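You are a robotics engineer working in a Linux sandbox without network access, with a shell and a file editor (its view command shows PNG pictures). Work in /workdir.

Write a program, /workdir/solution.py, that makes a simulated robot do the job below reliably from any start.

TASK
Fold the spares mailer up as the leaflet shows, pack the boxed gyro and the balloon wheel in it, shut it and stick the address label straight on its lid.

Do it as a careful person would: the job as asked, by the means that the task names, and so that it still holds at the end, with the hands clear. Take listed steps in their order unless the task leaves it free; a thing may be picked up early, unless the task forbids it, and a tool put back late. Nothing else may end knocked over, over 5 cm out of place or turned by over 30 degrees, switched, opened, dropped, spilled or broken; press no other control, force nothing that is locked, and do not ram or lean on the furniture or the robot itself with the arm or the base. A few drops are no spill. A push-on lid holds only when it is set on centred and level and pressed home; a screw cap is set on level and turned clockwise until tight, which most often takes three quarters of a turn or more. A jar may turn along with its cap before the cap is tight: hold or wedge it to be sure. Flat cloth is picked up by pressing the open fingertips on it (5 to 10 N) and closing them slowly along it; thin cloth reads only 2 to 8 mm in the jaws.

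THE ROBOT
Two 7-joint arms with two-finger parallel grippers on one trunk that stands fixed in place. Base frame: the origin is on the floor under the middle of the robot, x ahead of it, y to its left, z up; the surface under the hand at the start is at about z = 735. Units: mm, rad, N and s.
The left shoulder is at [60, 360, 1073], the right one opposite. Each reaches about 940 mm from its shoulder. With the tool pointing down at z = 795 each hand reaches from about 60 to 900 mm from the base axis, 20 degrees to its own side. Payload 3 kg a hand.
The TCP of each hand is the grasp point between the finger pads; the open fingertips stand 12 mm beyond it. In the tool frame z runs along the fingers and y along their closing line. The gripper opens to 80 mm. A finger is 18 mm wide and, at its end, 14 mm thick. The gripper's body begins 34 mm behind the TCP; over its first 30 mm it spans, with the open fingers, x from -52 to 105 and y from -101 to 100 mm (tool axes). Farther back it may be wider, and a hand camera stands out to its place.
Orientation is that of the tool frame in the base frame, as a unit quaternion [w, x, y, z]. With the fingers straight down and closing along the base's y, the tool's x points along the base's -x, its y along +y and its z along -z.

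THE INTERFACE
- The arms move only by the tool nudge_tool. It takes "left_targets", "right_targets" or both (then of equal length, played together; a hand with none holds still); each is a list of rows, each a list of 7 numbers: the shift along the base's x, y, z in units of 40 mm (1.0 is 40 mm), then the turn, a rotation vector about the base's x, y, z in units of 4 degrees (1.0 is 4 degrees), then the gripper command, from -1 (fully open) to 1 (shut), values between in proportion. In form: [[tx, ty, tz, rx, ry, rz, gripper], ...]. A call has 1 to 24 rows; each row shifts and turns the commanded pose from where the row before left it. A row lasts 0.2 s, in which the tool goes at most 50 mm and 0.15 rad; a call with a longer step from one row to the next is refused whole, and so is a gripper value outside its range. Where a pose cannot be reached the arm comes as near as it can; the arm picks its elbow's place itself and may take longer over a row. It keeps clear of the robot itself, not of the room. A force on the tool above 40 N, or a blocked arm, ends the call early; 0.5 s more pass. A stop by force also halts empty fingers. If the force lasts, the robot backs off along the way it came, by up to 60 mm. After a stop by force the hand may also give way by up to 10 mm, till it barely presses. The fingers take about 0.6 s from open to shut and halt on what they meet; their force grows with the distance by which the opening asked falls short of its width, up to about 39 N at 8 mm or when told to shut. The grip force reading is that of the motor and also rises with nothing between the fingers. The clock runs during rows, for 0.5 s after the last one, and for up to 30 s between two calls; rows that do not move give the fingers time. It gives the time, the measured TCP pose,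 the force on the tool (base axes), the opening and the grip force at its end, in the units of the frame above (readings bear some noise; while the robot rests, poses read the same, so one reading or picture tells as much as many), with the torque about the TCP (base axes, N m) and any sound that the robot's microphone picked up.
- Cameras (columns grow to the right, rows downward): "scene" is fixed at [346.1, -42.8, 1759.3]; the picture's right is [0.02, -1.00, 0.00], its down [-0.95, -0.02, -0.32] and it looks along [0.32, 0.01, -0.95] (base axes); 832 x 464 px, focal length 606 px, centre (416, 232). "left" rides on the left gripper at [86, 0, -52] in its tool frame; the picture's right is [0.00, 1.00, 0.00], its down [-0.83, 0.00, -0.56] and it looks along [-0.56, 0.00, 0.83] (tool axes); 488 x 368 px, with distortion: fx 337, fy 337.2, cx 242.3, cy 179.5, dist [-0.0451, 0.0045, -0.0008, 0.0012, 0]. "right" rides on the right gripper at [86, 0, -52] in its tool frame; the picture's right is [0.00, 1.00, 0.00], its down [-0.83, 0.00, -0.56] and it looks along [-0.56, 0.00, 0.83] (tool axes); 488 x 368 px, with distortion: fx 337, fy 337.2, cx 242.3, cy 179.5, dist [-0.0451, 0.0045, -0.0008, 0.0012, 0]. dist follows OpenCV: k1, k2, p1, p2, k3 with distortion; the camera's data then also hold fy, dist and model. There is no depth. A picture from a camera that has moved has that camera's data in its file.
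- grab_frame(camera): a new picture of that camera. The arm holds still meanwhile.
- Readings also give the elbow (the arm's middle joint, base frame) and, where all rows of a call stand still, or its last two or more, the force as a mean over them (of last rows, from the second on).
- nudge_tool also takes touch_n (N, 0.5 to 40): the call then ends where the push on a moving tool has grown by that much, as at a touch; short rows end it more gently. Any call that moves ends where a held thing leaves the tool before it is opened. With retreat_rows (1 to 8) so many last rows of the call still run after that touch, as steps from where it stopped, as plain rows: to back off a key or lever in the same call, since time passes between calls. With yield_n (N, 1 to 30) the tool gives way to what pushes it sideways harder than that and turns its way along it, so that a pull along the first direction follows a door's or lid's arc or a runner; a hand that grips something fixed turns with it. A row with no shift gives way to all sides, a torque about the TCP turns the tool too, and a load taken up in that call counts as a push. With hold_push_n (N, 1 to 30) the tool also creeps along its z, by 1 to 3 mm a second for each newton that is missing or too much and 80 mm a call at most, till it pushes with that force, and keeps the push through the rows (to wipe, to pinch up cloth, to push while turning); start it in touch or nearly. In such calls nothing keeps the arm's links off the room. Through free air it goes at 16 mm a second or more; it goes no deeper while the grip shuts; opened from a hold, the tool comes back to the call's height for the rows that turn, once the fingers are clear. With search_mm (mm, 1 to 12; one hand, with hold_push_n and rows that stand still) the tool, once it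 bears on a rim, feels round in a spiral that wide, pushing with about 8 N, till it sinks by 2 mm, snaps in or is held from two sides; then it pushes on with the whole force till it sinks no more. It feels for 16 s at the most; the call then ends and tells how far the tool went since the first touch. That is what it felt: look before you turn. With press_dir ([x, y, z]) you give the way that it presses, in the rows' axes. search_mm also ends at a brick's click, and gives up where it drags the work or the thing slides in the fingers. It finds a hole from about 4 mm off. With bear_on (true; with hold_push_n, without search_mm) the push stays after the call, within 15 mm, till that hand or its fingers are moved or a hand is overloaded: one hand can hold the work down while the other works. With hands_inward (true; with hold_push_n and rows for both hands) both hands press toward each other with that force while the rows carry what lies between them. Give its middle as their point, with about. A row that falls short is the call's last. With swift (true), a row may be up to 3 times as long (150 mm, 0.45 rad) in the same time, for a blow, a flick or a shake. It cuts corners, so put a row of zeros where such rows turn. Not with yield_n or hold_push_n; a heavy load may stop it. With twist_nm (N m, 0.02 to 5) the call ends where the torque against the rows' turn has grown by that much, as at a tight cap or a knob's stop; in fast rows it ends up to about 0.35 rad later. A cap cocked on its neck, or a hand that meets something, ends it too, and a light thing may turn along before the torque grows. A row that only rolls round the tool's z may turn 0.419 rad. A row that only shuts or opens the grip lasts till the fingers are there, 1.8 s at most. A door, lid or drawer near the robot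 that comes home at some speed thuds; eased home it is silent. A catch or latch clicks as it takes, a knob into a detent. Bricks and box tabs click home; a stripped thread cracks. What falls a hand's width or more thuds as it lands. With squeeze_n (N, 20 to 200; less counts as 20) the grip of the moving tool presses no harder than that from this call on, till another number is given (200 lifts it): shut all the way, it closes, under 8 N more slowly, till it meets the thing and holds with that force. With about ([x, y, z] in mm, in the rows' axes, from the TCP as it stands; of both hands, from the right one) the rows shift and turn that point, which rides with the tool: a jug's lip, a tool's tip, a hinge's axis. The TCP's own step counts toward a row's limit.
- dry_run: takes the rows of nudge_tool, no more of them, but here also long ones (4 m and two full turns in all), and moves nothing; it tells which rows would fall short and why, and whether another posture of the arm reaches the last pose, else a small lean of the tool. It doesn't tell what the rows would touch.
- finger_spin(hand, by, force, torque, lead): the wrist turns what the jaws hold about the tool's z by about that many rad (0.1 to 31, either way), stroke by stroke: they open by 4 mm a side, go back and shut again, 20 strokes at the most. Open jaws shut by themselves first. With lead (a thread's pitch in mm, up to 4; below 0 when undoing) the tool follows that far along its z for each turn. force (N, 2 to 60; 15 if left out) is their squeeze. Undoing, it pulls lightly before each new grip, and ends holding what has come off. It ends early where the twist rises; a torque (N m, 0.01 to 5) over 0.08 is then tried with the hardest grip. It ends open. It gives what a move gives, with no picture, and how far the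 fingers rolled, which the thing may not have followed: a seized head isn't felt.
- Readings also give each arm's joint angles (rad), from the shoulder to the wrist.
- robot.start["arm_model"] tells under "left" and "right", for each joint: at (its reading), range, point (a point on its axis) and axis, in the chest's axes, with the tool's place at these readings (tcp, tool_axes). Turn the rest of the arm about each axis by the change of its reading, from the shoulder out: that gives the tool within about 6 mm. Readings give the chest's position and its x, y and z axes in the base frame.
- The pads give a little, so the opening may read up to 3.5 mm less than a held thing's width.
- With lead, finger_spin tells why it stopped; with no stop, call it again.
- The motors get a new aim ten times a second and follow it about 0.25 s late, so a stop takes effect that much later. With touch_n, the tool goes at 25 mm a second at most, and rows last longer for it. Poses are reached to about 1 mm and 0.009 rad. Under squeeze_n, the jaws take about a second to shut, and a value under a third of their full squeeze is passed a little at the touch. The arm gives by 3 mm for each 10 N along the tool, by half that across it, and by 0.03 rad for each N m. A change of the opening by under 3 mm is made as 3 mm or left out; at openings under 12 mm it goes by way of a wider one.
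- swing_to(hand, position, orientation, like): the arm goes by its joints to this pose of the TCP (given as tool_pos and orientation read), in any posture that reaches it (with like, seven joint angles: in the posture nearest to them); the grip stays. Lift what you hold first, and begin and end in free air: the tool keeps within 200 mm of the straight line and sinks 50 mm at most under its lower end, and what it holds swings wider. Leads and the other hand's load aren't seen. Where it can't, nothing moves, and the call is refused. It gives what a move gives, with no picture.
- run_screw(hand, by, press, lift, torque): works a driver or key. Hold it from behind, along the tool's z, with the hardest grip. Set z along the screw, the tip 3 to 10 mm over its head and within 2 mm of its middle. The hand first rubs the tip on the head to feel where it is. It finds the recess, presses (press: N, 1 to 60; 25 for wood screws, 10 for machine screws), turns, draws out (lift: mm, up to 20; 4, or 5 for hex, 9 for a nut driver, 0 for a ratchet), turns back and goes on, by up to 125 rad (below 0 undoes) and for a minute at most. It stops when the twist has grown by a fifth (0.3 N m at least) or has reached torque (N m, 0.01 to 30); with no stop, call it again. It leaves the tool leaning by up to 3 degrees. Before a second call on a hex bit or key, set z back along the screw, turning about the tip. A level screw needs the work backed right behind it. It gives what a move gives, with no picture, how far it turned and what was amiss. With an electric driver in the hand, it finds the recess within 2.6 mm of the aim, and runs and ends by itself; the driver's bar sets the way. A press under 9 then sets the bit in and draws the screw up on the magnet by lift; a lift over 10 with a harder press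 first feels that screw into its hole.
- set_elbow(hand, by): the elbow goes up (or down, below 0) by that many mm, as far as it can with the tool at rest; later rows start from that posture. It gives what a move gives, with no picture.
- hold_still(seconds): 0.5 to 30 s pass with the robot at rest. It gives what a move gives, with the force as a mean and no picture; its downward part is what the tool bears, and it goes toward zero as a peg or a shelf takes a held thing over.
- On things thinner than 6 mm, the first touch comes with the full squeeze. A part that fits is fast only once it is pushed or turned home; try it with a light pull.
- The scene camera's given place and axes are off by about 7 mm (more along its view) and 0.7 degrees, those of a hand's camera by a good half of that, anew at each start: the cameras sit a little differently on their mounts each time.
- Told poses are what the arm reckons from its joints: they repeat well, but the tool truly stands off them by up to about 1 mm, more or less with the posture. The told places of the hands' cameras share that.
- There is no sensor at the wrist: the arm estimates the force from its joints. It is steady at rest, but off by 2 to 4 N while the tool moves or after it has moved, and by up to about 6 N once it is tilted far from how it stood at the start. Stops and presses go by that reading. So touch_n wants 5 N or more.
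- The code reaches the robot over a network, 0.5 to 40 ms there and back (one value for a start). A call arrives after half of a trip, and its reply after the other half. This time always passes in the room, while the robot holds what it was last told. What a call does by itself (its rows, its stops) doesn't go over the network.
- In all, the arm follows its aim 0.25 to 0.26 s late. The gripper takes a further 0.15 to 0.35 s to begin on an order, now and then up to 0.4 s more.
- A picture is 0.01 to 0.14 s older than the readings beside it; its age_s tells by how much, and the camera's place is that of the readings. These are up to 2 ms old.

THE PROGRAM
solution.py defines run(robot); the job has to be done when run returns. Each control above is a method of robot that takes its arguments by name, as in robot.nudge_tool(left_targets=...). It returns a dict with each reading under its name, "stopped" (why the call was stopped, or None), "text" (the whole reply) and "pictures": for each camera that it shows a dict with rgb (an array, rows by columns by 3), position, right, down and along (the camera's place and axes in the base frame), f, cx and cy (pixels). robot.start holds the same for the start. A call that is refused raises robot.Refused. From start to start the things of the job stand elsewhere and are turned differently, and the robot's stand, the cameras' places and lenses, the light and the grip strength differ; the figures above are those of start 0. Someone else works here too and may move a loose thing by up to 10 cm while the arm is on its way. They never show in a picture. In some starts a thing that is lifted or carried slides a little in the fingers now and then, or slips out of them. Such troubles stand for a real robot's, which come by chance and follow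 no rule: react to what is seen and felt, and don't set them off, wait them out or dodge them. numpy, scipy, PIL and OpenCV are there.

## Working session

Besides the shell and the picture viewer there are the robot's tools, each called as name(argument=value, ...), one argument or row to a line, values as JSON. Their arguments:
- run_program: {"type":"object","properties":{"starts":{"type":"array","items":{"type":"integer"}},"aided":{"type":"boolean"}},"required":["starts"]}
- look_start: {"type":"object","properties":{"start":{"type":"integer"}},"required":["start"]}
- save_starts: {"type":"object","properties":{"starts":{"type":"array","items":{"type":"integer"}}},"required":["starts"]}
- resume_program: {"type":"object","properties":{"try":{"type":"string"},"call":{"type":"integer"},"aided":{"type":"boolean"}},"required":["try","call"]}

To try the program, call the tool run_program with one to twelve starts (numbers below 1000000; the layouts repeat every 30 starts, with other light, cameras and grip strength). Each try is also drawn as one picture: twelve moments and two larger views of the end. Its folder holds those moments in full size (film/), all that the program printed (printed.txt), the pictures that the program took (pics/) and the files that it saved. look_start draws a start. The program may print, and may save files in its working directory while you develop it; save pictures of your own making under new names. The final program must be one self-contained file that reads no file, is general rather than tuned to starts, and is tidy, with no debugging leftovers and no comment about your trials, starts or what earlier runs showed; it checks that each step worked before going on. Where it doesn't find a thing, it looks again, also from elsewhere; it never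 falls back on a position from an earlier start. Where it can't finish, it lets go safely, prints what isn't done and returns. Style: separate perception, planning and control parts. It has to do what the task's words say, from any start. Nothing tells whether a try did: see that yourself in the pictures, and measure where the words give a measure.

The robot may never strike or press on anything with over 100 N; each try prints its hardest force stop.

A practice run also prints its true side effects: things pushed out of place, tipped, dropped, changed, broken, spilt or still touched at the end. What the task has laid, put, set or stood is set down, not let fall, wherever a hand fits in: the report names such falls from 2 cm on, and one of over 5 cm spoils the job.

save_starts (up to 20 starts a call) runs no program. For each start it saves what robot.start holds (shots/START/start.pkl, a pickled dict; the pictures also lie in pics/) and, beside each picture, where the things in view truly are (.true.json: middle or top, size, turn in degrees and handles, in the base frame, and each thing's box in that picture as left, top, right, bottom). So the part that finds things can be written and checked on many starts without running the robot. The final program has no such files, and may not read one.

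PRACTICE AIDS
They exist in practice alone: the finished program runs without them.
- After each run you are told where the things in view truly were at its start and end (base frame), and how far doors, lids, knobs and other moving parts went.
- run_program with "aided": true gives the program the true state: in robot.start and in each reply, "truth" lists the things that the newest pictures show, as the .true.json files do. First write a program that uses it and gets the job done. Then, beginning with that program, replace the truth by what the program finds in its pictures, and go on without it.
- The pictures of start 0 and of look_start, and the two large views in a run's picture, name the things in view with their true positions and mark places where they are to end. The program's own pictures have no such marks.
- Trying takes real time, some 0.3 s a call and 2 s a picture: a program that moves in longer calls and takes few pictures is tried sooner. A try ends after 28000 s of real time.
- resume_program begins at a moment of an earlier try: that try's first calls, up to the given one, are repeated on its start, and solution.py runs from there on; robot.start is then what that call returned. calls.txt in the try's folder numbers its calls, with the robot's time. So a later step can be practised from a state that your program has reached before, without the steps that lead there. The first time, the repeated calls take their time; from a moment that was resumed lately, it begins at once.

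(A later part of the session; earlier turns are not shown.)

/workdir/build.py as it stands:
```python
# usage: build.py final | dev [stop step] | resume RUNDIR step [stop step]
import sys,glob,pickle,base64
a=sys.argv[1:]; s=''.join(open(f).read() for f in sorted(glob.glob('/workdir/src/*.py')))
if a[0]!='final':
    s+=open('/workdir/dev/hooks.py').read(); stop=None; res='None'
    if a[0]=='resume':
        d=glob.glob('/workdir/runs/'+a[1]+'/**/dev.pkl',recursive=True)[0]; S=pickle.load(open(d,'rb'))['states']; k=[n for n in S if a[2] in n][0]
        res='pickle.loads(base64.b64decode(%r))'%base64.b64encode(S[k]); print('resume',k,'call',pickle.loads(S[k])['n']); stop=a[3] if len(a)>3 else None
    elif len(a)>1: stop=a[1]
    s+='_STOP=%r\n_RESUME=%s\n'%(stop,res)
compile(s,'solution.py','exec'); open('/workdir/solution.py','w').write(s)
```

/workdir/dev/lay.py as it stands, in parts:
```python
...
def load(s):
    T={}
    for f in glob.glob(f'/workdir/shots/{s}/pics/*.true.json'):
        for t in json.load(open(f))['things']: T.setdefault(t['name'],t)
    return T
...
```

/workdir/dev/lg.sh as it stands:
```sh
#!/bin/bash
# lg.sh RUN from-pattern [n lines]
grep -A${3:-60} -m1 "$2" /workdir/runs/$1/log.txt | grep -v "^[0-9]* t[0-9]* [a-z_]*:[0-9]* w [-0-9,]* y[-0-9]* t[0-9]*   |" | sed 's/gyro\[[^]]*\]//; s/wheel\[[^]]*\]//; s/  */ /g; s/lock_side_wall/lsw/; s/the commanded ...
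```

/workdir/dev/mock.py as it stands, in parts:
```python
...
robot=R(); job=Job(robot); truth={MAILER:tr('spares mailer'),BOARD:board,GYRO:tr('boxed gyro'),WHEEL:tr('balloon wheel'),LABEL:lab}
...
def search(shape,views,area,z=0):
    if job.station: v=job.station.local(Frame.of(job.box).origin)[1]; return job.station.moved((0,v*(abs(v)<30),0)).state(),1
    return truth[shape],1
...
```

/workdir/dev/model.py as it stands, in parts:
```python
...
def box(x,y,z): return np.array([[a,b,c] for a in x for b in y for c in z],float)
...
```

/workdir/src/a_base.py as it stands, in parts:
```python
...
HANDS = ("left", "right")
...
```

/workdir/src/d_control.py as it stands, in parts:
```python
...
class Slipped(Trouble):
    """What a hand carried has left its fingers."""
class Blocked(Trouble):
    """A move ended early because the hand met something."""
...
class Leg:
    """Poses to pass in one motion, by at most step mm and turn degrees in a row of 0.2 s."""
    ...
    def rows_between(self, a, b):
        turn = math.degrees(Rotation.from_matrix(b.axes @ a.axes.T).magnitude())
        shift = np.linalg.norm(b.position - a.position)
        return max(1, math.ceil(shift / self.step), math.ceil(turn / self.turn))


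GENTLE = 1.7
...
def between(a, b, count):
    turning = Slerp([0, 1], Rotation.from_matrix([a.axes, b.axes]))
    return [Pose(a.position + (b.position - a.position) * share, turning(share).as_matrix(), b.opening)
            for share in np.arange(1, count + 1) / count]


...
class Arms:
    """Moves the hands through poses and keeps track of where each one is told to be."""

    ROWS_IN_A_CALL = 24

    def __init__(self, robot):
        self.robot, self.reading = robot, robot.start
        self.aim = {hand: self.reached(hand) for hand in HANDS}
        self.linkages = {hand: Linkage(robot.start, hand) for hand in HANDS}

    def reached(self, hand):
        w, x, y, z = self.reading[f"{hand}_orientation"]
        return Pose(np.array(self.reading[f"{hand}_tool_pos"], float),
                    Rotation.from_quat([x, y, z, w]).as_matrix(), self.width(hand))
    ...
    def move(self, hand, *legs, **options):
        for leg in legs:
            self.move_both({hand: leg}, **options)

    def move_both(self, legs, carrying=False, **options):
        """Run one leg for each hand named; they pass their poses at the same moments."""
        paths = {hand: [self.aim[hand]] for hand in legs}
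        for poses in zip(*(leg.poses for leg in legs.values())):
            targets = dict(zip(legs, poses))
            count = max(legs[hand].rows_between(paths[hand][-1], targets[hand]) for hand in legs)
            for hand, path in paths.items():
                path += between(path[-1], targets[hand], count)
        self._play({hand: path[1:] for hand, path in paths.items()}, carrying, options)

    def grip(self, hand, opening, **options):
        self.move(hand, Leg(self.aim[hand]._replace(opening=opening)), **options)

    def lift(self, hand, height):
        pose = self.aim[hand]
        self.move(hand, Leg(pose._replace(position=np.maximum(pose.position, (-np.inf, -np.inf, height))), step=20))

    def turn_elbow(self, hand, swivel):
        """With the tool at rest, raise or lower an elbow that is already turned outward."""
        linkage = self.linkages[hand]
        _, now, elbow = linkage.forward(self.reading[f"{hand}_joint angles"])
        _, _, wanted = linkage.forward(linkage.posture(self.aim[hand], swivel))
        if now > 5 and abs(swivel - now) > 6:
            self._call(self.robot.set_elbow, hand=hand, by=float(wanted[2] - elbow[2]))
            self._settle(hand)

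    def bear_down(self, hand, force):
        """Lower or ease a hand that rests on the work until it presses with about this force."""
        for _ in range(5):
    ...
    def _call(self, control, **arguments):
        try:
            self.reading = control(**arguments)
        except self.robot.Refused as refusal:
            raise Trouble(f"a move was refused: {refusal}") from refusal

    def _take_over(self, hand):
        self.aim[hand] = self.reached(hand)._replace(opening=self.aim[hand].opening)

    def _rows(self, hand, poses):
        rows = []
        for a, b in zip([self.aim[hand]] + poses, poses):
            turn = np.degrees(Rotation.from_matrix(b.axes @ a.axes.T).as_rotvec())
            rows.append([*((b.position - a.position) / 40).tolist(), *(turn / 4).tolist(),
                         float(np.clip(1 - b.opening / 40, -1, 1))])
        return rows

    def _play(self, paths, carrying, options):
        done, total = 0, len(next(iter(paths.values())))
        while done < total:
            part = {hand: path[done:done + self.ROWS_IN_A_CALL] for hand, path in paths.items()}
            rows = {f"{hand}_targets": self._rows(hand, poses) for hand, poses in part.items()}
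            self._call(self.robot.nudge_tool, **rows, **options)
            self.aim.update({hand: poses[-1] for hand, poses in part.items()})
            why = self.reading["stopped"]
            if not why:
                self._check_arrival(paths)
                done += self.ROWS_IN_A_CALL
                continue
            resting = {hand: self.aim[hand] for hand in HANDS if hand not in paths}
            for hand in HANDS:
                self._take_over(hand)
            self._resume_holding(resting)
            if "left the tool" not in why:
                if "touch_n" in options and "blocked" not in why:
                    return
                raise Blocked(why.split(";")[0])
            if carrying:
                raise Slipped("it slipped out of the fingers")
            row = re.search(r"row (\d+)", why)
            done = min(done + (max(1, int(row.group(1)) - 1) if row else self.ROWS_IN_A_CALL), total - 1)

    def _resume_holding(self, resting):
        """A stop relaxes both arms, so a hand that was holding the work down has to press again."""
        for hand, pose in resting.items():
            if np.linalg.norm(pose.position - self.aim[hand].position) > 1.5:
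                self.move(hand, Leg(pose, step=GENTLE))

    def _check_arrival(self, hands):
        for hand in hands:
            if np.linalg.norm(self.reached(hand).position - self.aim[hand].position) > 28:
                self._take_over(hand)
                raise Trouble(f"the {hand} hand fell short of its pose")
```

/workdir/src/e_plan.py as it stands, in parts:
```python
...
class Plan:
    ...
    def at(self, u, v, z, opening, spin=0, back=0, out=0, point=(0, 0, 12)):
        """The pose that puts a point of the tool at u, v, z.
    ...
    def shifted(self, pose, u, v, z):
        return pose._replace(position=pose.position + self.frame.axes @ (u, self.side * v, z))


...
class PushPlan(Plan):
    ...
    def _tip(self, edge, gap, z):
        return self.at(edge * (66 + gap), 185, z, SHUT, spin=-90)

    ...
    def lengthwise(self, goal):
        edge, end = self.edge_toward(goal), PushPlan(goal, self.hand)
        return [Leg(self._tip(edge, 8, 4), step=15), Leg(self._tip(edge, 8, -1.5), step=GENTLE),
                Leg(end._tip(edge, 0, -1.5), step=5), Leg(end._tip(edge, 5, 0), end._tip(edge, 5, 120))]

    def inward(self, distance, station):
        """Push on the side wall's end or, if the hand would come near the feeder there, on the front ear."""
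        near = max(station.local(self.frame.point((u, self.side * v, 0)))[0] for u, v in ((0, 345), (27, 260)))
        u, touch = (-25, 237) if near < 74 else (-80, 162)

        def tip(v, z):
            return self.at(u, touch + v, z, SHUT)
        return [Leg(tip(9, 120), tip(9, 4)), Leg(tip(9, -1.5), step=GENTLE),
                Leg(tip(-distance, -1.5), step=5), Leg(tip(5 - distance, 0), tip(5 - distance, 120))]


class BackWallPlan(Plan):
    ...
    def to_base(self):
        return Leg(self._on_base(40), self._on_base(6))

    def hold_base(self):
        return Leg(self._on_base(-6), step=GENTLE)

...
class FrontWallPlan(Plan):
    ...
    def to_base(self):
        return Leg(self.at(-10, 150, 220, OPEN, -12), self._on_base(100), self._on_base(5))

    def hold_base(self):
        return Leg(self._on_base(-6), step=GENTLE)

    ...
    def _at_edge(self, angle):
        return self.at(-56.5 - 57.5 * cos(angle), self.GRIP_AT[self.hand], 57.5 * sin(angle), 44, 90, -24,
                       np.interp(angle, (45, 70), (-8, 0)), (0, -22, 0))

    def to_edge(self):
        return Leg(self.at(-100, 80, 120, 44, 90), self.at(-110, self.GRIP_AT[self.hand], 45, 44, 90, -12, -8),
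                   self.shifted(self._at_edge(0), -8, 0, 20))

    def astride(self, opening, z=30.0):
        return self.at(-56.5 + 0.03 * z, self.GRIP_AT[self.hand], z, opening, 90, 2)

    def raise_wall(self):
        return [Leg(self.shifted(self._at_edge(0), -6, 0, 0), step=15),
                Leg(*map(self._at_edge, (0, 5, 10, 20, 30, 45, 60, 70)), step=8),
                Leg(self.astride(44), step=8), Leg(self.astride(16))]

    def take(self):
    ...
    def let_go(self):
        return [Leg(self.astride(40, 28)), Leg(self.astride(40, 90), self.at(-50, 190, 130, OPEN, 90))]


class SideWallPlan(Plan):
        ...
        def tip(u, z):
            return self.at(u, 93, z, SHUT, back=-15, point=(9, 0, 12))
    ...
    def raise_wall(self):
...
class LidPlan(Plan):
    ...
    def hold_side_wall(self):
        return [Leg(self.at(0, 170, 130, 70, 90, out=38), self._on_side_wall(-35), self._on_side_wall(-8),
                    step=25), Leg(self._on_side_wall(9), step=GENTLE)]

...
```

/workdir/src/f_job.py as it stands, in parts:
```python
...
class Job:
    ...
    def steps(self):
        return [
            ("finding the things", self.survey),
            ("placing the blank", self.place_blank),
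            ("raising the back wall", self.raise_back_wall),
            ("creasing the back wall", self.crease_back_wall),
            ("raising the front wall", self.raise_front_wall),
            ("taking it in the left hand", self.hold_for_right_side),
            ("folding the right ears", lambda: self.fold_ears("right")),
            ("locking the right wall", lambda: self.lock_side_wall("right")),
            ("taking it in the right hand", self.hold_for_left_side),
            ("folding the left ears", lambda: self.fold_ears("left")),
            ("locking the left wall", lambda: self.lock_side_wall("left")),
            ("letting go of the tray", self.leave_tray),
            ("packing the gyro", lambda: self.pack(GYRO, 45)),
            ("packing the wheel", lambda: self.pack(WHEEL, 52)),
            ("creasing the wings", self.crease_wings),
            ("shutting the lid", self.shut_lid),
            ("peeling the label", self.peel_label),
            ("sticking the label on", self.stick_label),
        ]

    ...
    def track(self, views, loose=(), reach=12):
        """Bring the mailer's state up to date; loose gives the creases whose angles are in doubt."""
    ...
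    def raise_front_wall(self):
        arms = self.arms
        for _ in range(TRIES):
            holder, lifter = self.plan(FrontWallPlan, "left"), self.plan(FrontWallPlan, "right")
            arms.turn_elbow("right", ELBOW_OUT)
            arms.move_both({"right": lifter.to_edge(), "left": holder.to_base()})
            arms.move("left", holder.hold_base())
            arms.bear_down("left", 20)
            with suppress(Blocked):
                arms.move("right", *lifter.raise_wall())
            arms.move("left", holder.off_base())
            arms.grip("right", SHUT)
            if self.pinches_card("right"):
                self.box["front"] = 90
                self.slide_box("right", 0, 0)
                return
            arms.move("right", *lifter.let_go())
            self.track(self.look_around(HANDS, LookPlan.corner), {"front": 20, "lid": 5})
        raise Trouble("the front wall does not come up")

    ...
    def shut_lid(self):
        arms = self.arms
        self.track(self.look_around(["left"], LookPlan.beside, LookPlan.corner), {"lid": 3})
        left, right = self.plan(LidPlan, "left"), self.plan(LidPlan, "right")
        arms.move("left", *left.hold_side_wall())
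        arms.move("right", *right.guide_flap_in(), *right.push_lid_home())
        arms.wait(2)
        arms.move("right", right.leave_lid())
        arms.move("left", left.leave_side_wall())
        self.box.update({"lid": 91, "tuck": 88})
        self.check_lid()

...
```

```bash
cd /workdir && ls runs/066_start52/film runs/066_start33/film; cat runs/066_start52/calls.txt | tail -12 | cut -c1-250; python3 - <<'E'
import pickle,numpy as np
np.set_printoptions(precision=2,suppress=True,linewidth=200)
D=pickle.load(open('runs/066_start52/dev.pkl','rb'))
for c in D['calls']:
    if 17<=c['n']<=19: print(c['n'],c['right_tool_pos'],c['right_gripper_width'],c['right_finger_force'],np.array(c['args']['right_targets'])[-3:],c['stopped'])
D=pickle.load(open('runs/065_start22/dev.pkl','rb'))
for c in D['calls']:
    if 17<=c['n']<=21: print(c['n'],c['right_tool_pos'],c['right_gripper_width'],c['right_wrist_force'],c['stopped'])
D=pickle.load(open('runs/066_start33/dev.pkl','rb'))
for c in D['calls']:
    if 303<=c['n']<=310: print(c['n'],c['left_tool_pos'],c['left_wrist_force'],c['left_moment'],c['right_tool_pos'],c['right_wrist_force'],c['stopped'])
E
```

```text
runs/066_start33/film:
00_0s.png
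01_27s.png
02_53s.png
03_79s.png
04_111s.png
05_159s.png
06_197s.png
07_245s.png
08_309s.png
09_389s.png
10_481s.png
11_567s.png

runs/066_start52/film:
00_0s.png
01_0s.png
02_6s.png
03_6s.png
04_12s.png
05_12s.png
06_17s.png
07_17s.png
08_25s.png
09_25s.png
10_25s.png
11_25s.png
12 9.7 s grab_frame
13 11.6 s nudge_tool
14 12.6 s hold_still
15 12.6 s grab_frame
16 12.6 s grab_frame
17 17.4 s nudge_tool
18 18.7 s nudge_tool
19 19.8 s nudge_tool
20 20.6 s nudge_tool
21 21.3 s nudge_tool
22 22.4 s nudge_tool
23 25.3 s nudge_tool
17 [531.6, -294.0, 764.5] 0.0 28.8 [[ 0.    0.   -0.97 -0.   -0.   -0.    1.  ]
 [ 0.    0.   -0.97 -0.   -0.    0.    1.  ]
 [ 0.    0.   -0.97 -0.   -0.    0.    1.  ]] None
18 [531.7, -294.2, 759.2] 0.0 29.4 [[ 0.    0.   -0.03  0.   -0.    0.    1.  ]
 [ 0.    0.   -0.03  0.   -0.    0.    1.  ]
 [ 0.    0.   -0.03  0.   -0.    0.    1.  ]] None
19 [532.2, -287.5, 759.0] 9.9 0.6 [[ 0.01  0.12  0.   -0.   -0.    0.    1.  ]
 [ 0.01  0.12  0.   -0.   -0.    0.    1.  ]
 [ 0.01  0.12  0.   -0.   -0.    0.    1.  ]] stopped in row 3 (right hand): the force on the tool passed its limit at 40 N (the readings are from after the stop); the commanded pose is now the measured one
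17 [532.6, -295.0, 765.2] 0.0 [0.4, 0.5, -0.1] None
18 [532.8, -295.2, 759.0] 0.0 [-0.1, 1.2, 2.0] None
19 [536.3, -245.8, 758.9] 0.0 [0.3, -0.4, -1.0] None
20 [534.9, -251.6, 879.7] 0.0 [0.9, 0.2, -1.4] None
21 [542.2, -239.8, 929.6] 80.0 [-0.5, 1.1, -1.2] None
303 [525.5, -28.9, 813.6] [-3.9, 3.7, 11.1] [-0.08, 0.12, 0.0] [571.3, -161.3, 919.4] [-0.3, 0.0, 2.0] None
304 [525.6, -28.9, 813.6] [-3.8, 3.9, 11.6] [-0.1, 0.07, -0.02] [559.7, -160.5, 915.9] [-0.5, -1.7, 4.4] None
305 [525.7, -28.8, 813.5] [-2.8, 4.0, 10.3] [-0.09, 0.14, -0.01] [527.8, -160.9, 898.4] [-0.9, 0.0, 5.5] None
306 [525.8, -28.7, 813.4] [-3.0, 3.9, 10.8] [-0.08, 0.16, -0.04] [507.1, -161.3, 873.9] [-1.1, 0.0, 3.9] None
307 [525.9, -28.7, 813.4] [-2.5, 3.8, 10.5] [-0.08, 0.13, 0.0] [502.8, -161.3, 862.5] [-3.1, 0.6, 6.1] None
308 [525.9, -28.7, 813.4] [-2.1, 3.4, 9.6] [-0.08, 0.15, -0.01] [500.3, -161.0, 853.9] [-3.0, 0.7, 5.3] None
309 [527.8, -28.7, 814.3] [-0.2, 1.1, 0.0] [0.2, 0.0, -0.02] [498.7, -161.8, 847.4] [0.5, -0.3, 3.0] stopped in row 1 (left hand): the force on the tool passed its limit at 40 N (the readings are from after the stop); the commanded pose is now the measured one
310 [527.3, -29.4, 813.3] [2.7, 1.8, 13.9] [0.02, 0.07, -0.03] [499.1, -161.3, 847.1] [0.7, -1.7, 3.0] None
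```

View /workdir/runs/066_start52/film.png

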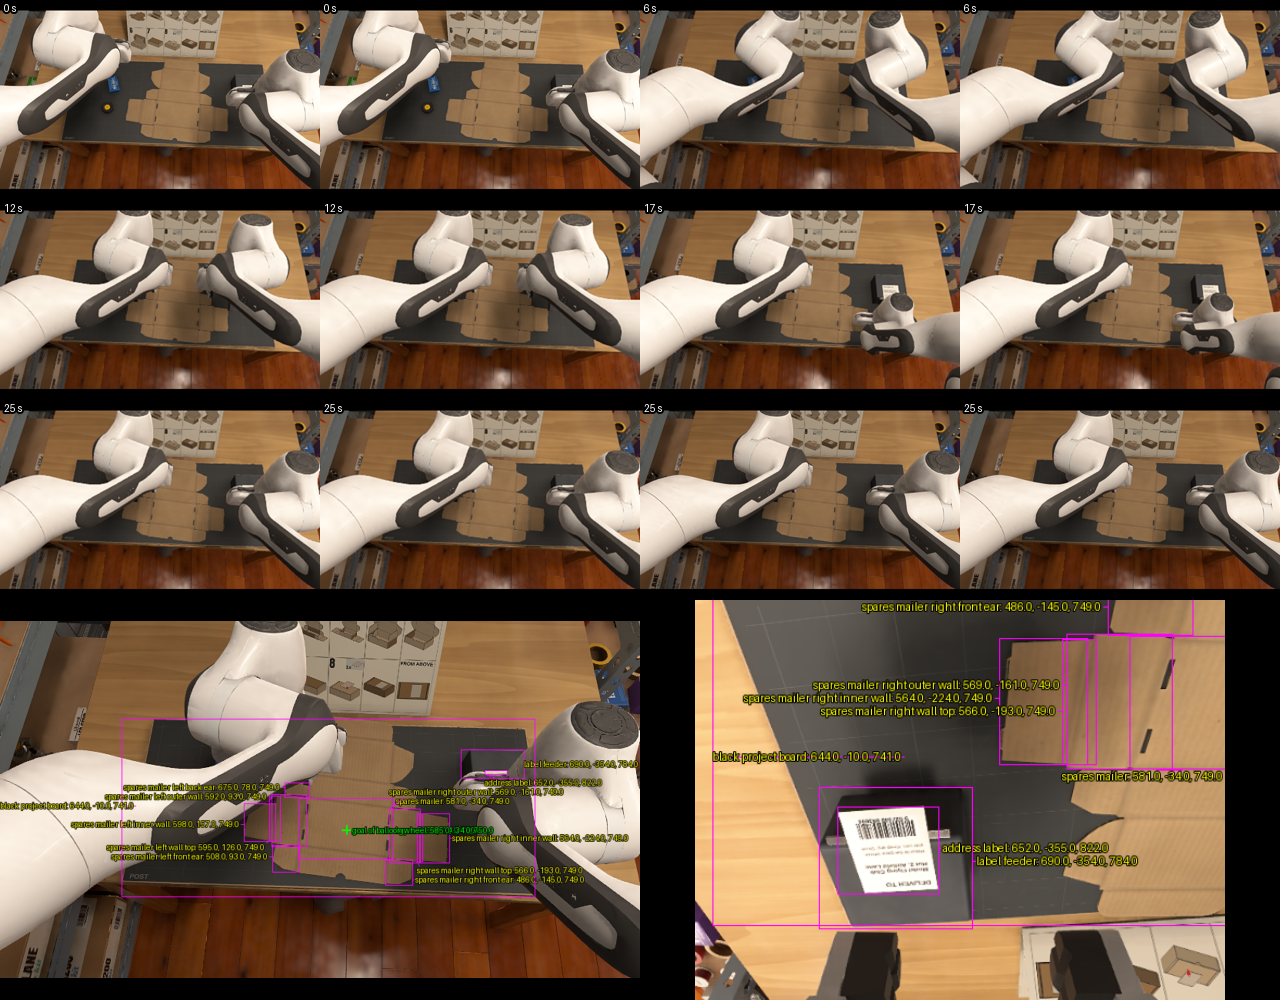

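```bash
cd /workdir && for r in 063_start0 063_start19 063_start22 065_start3 065_start19 065_start22 066_start33 066_start19; do echo $r; dev/lg.sh $r "== raising the front" 12 120 | grep -E "raise_front_wall:(7|8|9) " | sed 's/raise_front_wall/rfw/' | tail -4; done
```

```text
063_start0
69 t120 rfw:7 r 596,-13,748 y8 t0 F=65 | l[1,0,18] w80 r[-5,-2,1] w45 s56 
70 t122 rfw:7 r 596,-13,748 y8 t0 F=63 | l[0,0,19] w80 r[-3,-1,0] w44 s62 
71 t122 rfw:8 l 596,-13,748 y8 t0 | l[2,0,14] w80 s11 r[-3,1,0] w44 
72 t124 rfw:9 r 595,-14,748 y8 t0 B=87 F=90 | l[0,0,14] w80 r[3,3,2] w3 s62 
063_start19
69 t125 rfw:7 r 543,95,748 y5 t0 F=62 | l[0,-1,22] w80 r[-4,-2,0] w44 s65 
70 t126 rfw:8 l 543,95,748 y5 t0 | l[2,-2,14] w80 s15 r[-4,-2,-1] w44 
71 t127 rfw:9 r 538,93,748 y4 t0 B=87 F=91 | l[0,-1,-1] w80 r[0,0,2] w3 s65 STOP stopped in row 1 (left han
72 t129 rfw:9 l 537,93,748 y4 t0 | l[-2,0,13] w80 s14 r[0,0,3] w3 
063_start22
76 t133 rfw:7 r 540,-31,748 y7 t0 F=66 | l[-1,1,18] w79 r[-5,1,0] w44 s54 
77 t135 rfw:7 r 540,-31,748 y7 t0 F=63 | l[-1,1,18] w79 r[-4,0,0] w44 s61 
78 t135 rfw:8 l 540,-31,748 y7 t0 | l[0,1,16] w79 s10 r[-4,0,-1] w44 
79 t137 rfw:9 r 539,-32,748 y7 t0 F=90 | l[-1,0,16] w79 r[2,2,0] w3 s61 
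065_start3
67 t120 rfw:9 r 538,-154,748 y5 t0 | l[-2,1,17] w80 r[0,0,0] w44 s62 
68 t123 rfw:9 r 545,-154,748 y7 t0 F=62 | l[2,1,18] w80 r[-8,-2,4] w44 s63 
69 t124 rfw:9 r 545,-154,748 y7 t0 F=58 | l[2,0,17] w80 r[-6,-3,2] w44 s65 
70 t125 rfw:9 r 552,-150,748 y10 t0 B=87 F=62 | l[1,1,17] w80 r[-3,-2,0] w16 s65 
065_start19
68 t124 rfw:9 r 534,92,748 y4 t0 | l[-7,2,22] w80 r[-2,-1,0] w44 s53 
69 t127 rfw:9 r 540,92,748 y6 t0 F=63 | l[1,0,18] w80 r[-5,-2,-1] w44 s55 
70 t128 rfw:9 r 540,92,748 y6 t0 F=60 | l[1,-1,18] w80 r[-6,0,0] w44 s64 
71 t129 rfw:9 r 540,92,748 y6 t0 F=73 | l[1,-1,17] w80 r[-5,0,-1] w16 s64 
065_start22
76 t134 rfw:9 r 531,-27,748 y6 t0 | l[-6,3,18] w79 r[-1,1,0] w44 s54 
77 t137 rfw:9 r 537,-27,748 y8 t0 F=63 | l[1,0,16] w79 r[-4,1,-1] w44 s56 
78 t138 rfw:9 r 537,-27,748 y8 t0 F=59 | l[1,-1,15] w79 r[-4,-3,2] w44 s62 
79 t140 rfw:9 r 541,-26,748 y9 t0 B=88 F=68 | l[1,-1,15] w79 r[-3,0,0] w16 s62 
066_start33
69 t122 rfw:9 r 534,-148,748 y1 t0 | l[-3,5,18] w80 r[0,0,1] w44 s60 
70 t126 rfw:9 r 541,-147,748 y3 t0 F=62 | l[2,2,15] w80 r[-5,-2,-1] w44 s62 
71 t127 rfw:9 r 542,-147,748 y4 t0 F=58 | l[1,0,15] w80 r[-4,-2,2] w44 s65 
72 t128 rfw:9 r 546,-146,748 y6 t0 B=87 F=65 | l[2,2,15] w80 r[-4,-2,1] w17 s65 
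066_start19
68 t123 rfw:9 r 534,93,748 y3 t0 | l[-6,1,20] w80 r[-1,-1,0] w44 s60 
69 t126 rfw:9 r 540,92,748 y5 t0 F=64 | l[2,1,18] w80 r[-5,-1,-1] w44 s61 
70 t127 rfw:9 r 540,92,748 y5 t0 F=60 | l[2,0,18] w80 r[-6,-2,2] w45 s70 
71 t128 rfw:9 r 540,92,748 y5 t0 F=74 | l[2,0,18] w80 r[-6,-2,1] w16 s70 
```

```bash
cd /workdir && cat > dev/sub.py <<'E'
def sub(p,*pairs):
    p='/workdir/src/'+p; s=open(p).read()
    for a,b in pairs:
        assert s.count(a)==1,(p,a,s.count(a)); s=s.replace(a,b)
    open(p,'w').write(s)
def cut(p,a,b,new=''):
    p='/workdir/src/'+p; s=open(p).read(); i=s.index(a); j=s.index(b,i) if b else len(s); open(p,'w').write(s[:i]+new+s[j:])
E
cd dev && python3 - <<'E'
from sub import *
cut('d_control.py','    def move_both(self','    def grip(self','''    def move_both(self, legs, carrying=False, **options):
        """Run one leg for each hand named; they pass their poses at the same moments.

        Card meets a finger with a jolt now and then, which stops the arm. A slow leg then goes on gently.
        """
        paths, count = self._paths(legs), self.ROWS_IN_A_CALL
        jolts_left = self.JOLTS if all(leg.step <= 15 for leg in legs.values()) else 0
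        while any(paths.values()):
            why = self._play({hand: path[:count] for hand, path in paths.items()}, options)
            if not why:
                paths = {hand: path[count:] for hand, path in paths.items()}
                continue
            if "left the tool" in why:
                if carrying:
                    raise Slipped("it slipped out of the fingers")
            elif "touch_n" in options and "blocked" not in why:
                return
            elif "force" in why and jolts_left:
                jolts_left -= 1
            else:
                raise Blocked(why.split(";")[0])
            row = re.search(r"row (\\d+)", why)
            done = int(row.group(1)) - 1 if row else count
            paths = {hand: path[min(done, len(path) - 1):] for hand, path in paths.items()}
            eased = self._paths({hand: Leg(*path[:2], step=GENTLE) for hand, path in paths.items()})
            paths = {hand: eased[hand] + path[2:] for hand, path in paths.items()}

''')
cut('d_control.py','    def _play(self','    def _resume_holding','''    def _paths(self, legs):
        """The pose of each row, for each hand."""
        paths = {hand: [self.aim[hand]] for hand in legs}
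        for poses in zip(*(leg.poses for leg in legs.values())):
            targets = dict(zip(legs, poses))
            count = max(legs[hand].rows_between(paths[hand][-1], targets[hand]) for hand in legs)
            for hand, path in paths.items():
                path += between(path[-1], targets[hand], count)
        return {hand: path[1:] for hand, path in paths.items()}

    def _play(self, paths, options):
        """Make one call; returns why it was stopped, or None."""
        rows = {f"{hand}_targets": self._rows(hand, poses) for hand, poses in paths.items()}
        self._call(self.robot.nudge_tool, **rows, **options)
        self.aim.update({hand: poses[-1] for hand, poses in paths.items()})
        why = self.reading["stopped"]
        if why:
            resting = {hand: self.aim[hand] for hand in HANDS if hand not in paths}
            for hand in HANDS:
                self._take_over(hand)
            self._resume_holding(resting)
        else:
            self._check_arrival(paths)
        return why

''')
sub('d_control.py',("    ROWS_IN_A_CALL = 24\n","    ROWS_IN_A_CALL = 24\n    JOLTS = 2\n"))
sub('e_plan.py',
("""        return [Leg(self._tip(edge, 8, 4), step=15), Leg(self._tip(edge, 8, -1.5), step=GENTLE),
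""","""        return [Leg(self._tip(edge, 8, 4), step=15),
                Leg(self._tip(edge, 8, -1.5), self._tip(edge, 0, -1.5), step=GENTLE),
"""),
("Leg(tip(9, -1.5), step=GENTLE),","Leg(tip(9, -1.5), tip(-3, -1.5), step=GENTLE),"),
("""    def to_edge(self):
        return Leg(self.at(-100, 80, 120, 44, 90), self.at(-110, self.GRIP_AT[self.hand], 45, 44, 90, -12, -8),
                   self.shifted(self._at_edge(0), -8, 0, 20))
""","""    def to_edge(self, angle):
        above = self.at(-110, self.GRIP_AT[self.hand], 45 + angle, 44, 90, -12, -8)
        return Leg(self.at(-100, 80, 120, 44, 90), above, self.shifted(self._at_edge(angle), -8, 0, 20))
"""),
("""    def raise_wall(self):
        return [Leg(self.shifted(self._at_edge(0), -6, 0, 0), step=15),
                Leg(*map(self._at_edge, (0, 5, 10, 20, 30, 45, 60, 70)), step=8),
                Leg(self.astride(44), step=8), Leg(self.astride(16))]
""","""    def raise_wall(self, angle):
        \"\"\"Lift the wall by its edge from this angle on; the box gives way a little to the rear.\"\"\"
        angles = [angle] + [a for a in (5, 10, 20, 30, 45, 60, 75) if a > angle]
        return [Leg(self.shifted(self._at_edge(angle), -6, 0, 0), step=15),
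                Leg(*map(self._at_edge, angles), self.shifted(self.astride(44), 4, 0, 0), step=8),
                Leg(self.shifted(self.astride(16), 4, 0, 0))]
"""))
sub('f_job.py',
("""            arms.move_both({"right": lifter.to_edge(), "left": holder.to_base()})
            arms.move("left", holder.hold_base())
            arms.bear_down("left", 20)
            with suppress(Blocked):
                arms.move("right", *lifter.raise_wall())
""","""            angle = max(self.box.get("front", 0) - 6, 0)
            arms.move_both({"right": lifter.to_edge(angle), "left": holder.to_base()})
            arms.move("left", holder.hold_base())
            arms.bear_down("left", 28)
            with suppress(Blocked):
                arms.move("right", *lifter.raise_wall(angle))
"""),
("""            arms.move("right", *lifter.let_go())
            self.track(""","""            arms.move("right", *lifter.let_go())
            self.box["front"] = 25
            self.track("""),
("""        arms.move("left", *left.hold_side_wall())
""","""        arms.move("left", *left.hold_side_wall())
        arms.bear_down("left", 18)
"""))
E
cd .. && sed -i 's/^    _log(.   FIT./    if not any(f.name=="<listcomp>" or "refits" in (f.line or "") for f in traceback.extract_stack()[-3:]): _log('"'"'   FIT'"'"'/' dev/hooks.py && grep -n "FIT" dev/hooks.py | cut -c1-200; python3 build.py dev && cd dev && timeout 500 python3 mock.py 1 c | cut -c1-170 | tail -22
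```

```text
45:    if not any(f.name=="<listcomp>" or "refits" in (f.line or "") for f in traceback.extract_stack()[-3:]): _log('   FIT',getattr(shape,'name',''),[v.n for v in views],'err',err,'sup %.2f n%d'%(s.s
finding the things       t= 10  | l q6  0.70 sw   0..  3 lim 0.70(4) shelf   60 | r q6  0.73 sw  -1..  5 lim 0.81(4) 
placing the blank        t= 28  | l q6  0.46 sw  -6..  2 lim 0.00(7) shelf   60 | r q6  0.37 sw  -3..  3 lim 0.36(7) 
raising the back wall    t= 64  | l q6  0.70 sw   1.. 32 lim 0.57(2) shelf   60 | r q6  0.70 sw  -2.. 72 lim 0.38(7) 
creasing the back wall   t=100  | l q6  0.79 sw   5.. 30 lim 0.65(2) shelf   60 | r q6  0.95 sw  54.. 61 lim 0.26(7) 
raising the front wall   t=117  | l q6  0.46 sw   2.. 10 lim 0.68(4) shelf   60 | r q6  0.97 sw  53.. 63 lim 0.46(4) 
taking it in the left hand t=124  | l q6  0.53 sw   8.. 17 lim 0.62(4) shelf   60 | r q6  1.06 sw  60.. 61 lim 0.53(4) 
folding the right ears   t=176  |                                                 | r q6  0.68 sw  49.. 80 lim 0.21(2) 
locking the right wall   t=211  |                                                 | r q6  0.66 sw  46.. 66 lim 0.48(2) 
taking it in the right hand t=226  | l q6  0.53 sw   6.. 17 lim 0.56(4) shelf   60 | r q6  1.08 sw  58.. 63 lim 0.50(2) 
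folding the left ears    t=279  | l q6  0.32 sw  18.. 47 lim 0.53(2) shelf   60 |                                                
locking the left wall    t=317  | l q6  0.45 sw  10.. 30 lim 0.68(2) shelf   60 |                                                
letting go of the tray   t=333  | l q6  0.69 sw  -4.. 16 lim 0.65(4) shelf   60 | r q6  1.08 sw  56.. 64 lim 0.50(2) 
packing the gyro         t=355  | l q6  0.38 sw -14.. -1 lim 0.63(4) shelf   60 |                                                
packing the wheel        t=371  | l q6  0.36 sw -14.. -4 lim 0.64(4) shelf   60 |                                                
creasing the wings       t=428  | l q6  0.67 sw -11..  4 lim 0.71(4) shelf   60 | r q6  0.67 sw  18.. 74 lim 0.35(2) 
shutting the lid         t=463  | l q6  0.41 sw  -2..  2 lim 0.58(4) shelf   60 | r q6  0.92 sw  49.. 59 lim 0.62(4) 
   near peel_label 16 [(1.5, 'tip+', 'label')]
   near peel_label 18 [(2.1, 'tip+', 'label')]
   near peel_label 20 [(4.7, 'tip+', 'label')]
peeling the label        t=491  | l q6  0.80 sw  -4..  2 lim 0.85(4) shelf   60 | r q6  0.73 sw  45.. 70 lim 0.34(5) 
sticking the label on    t=546  | l q6  0.60 sw  -5.. 12 lim 0.65(4) shelf   60 | r q6  0.77 sw  67.. 78 lim 0.42(2) 
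```

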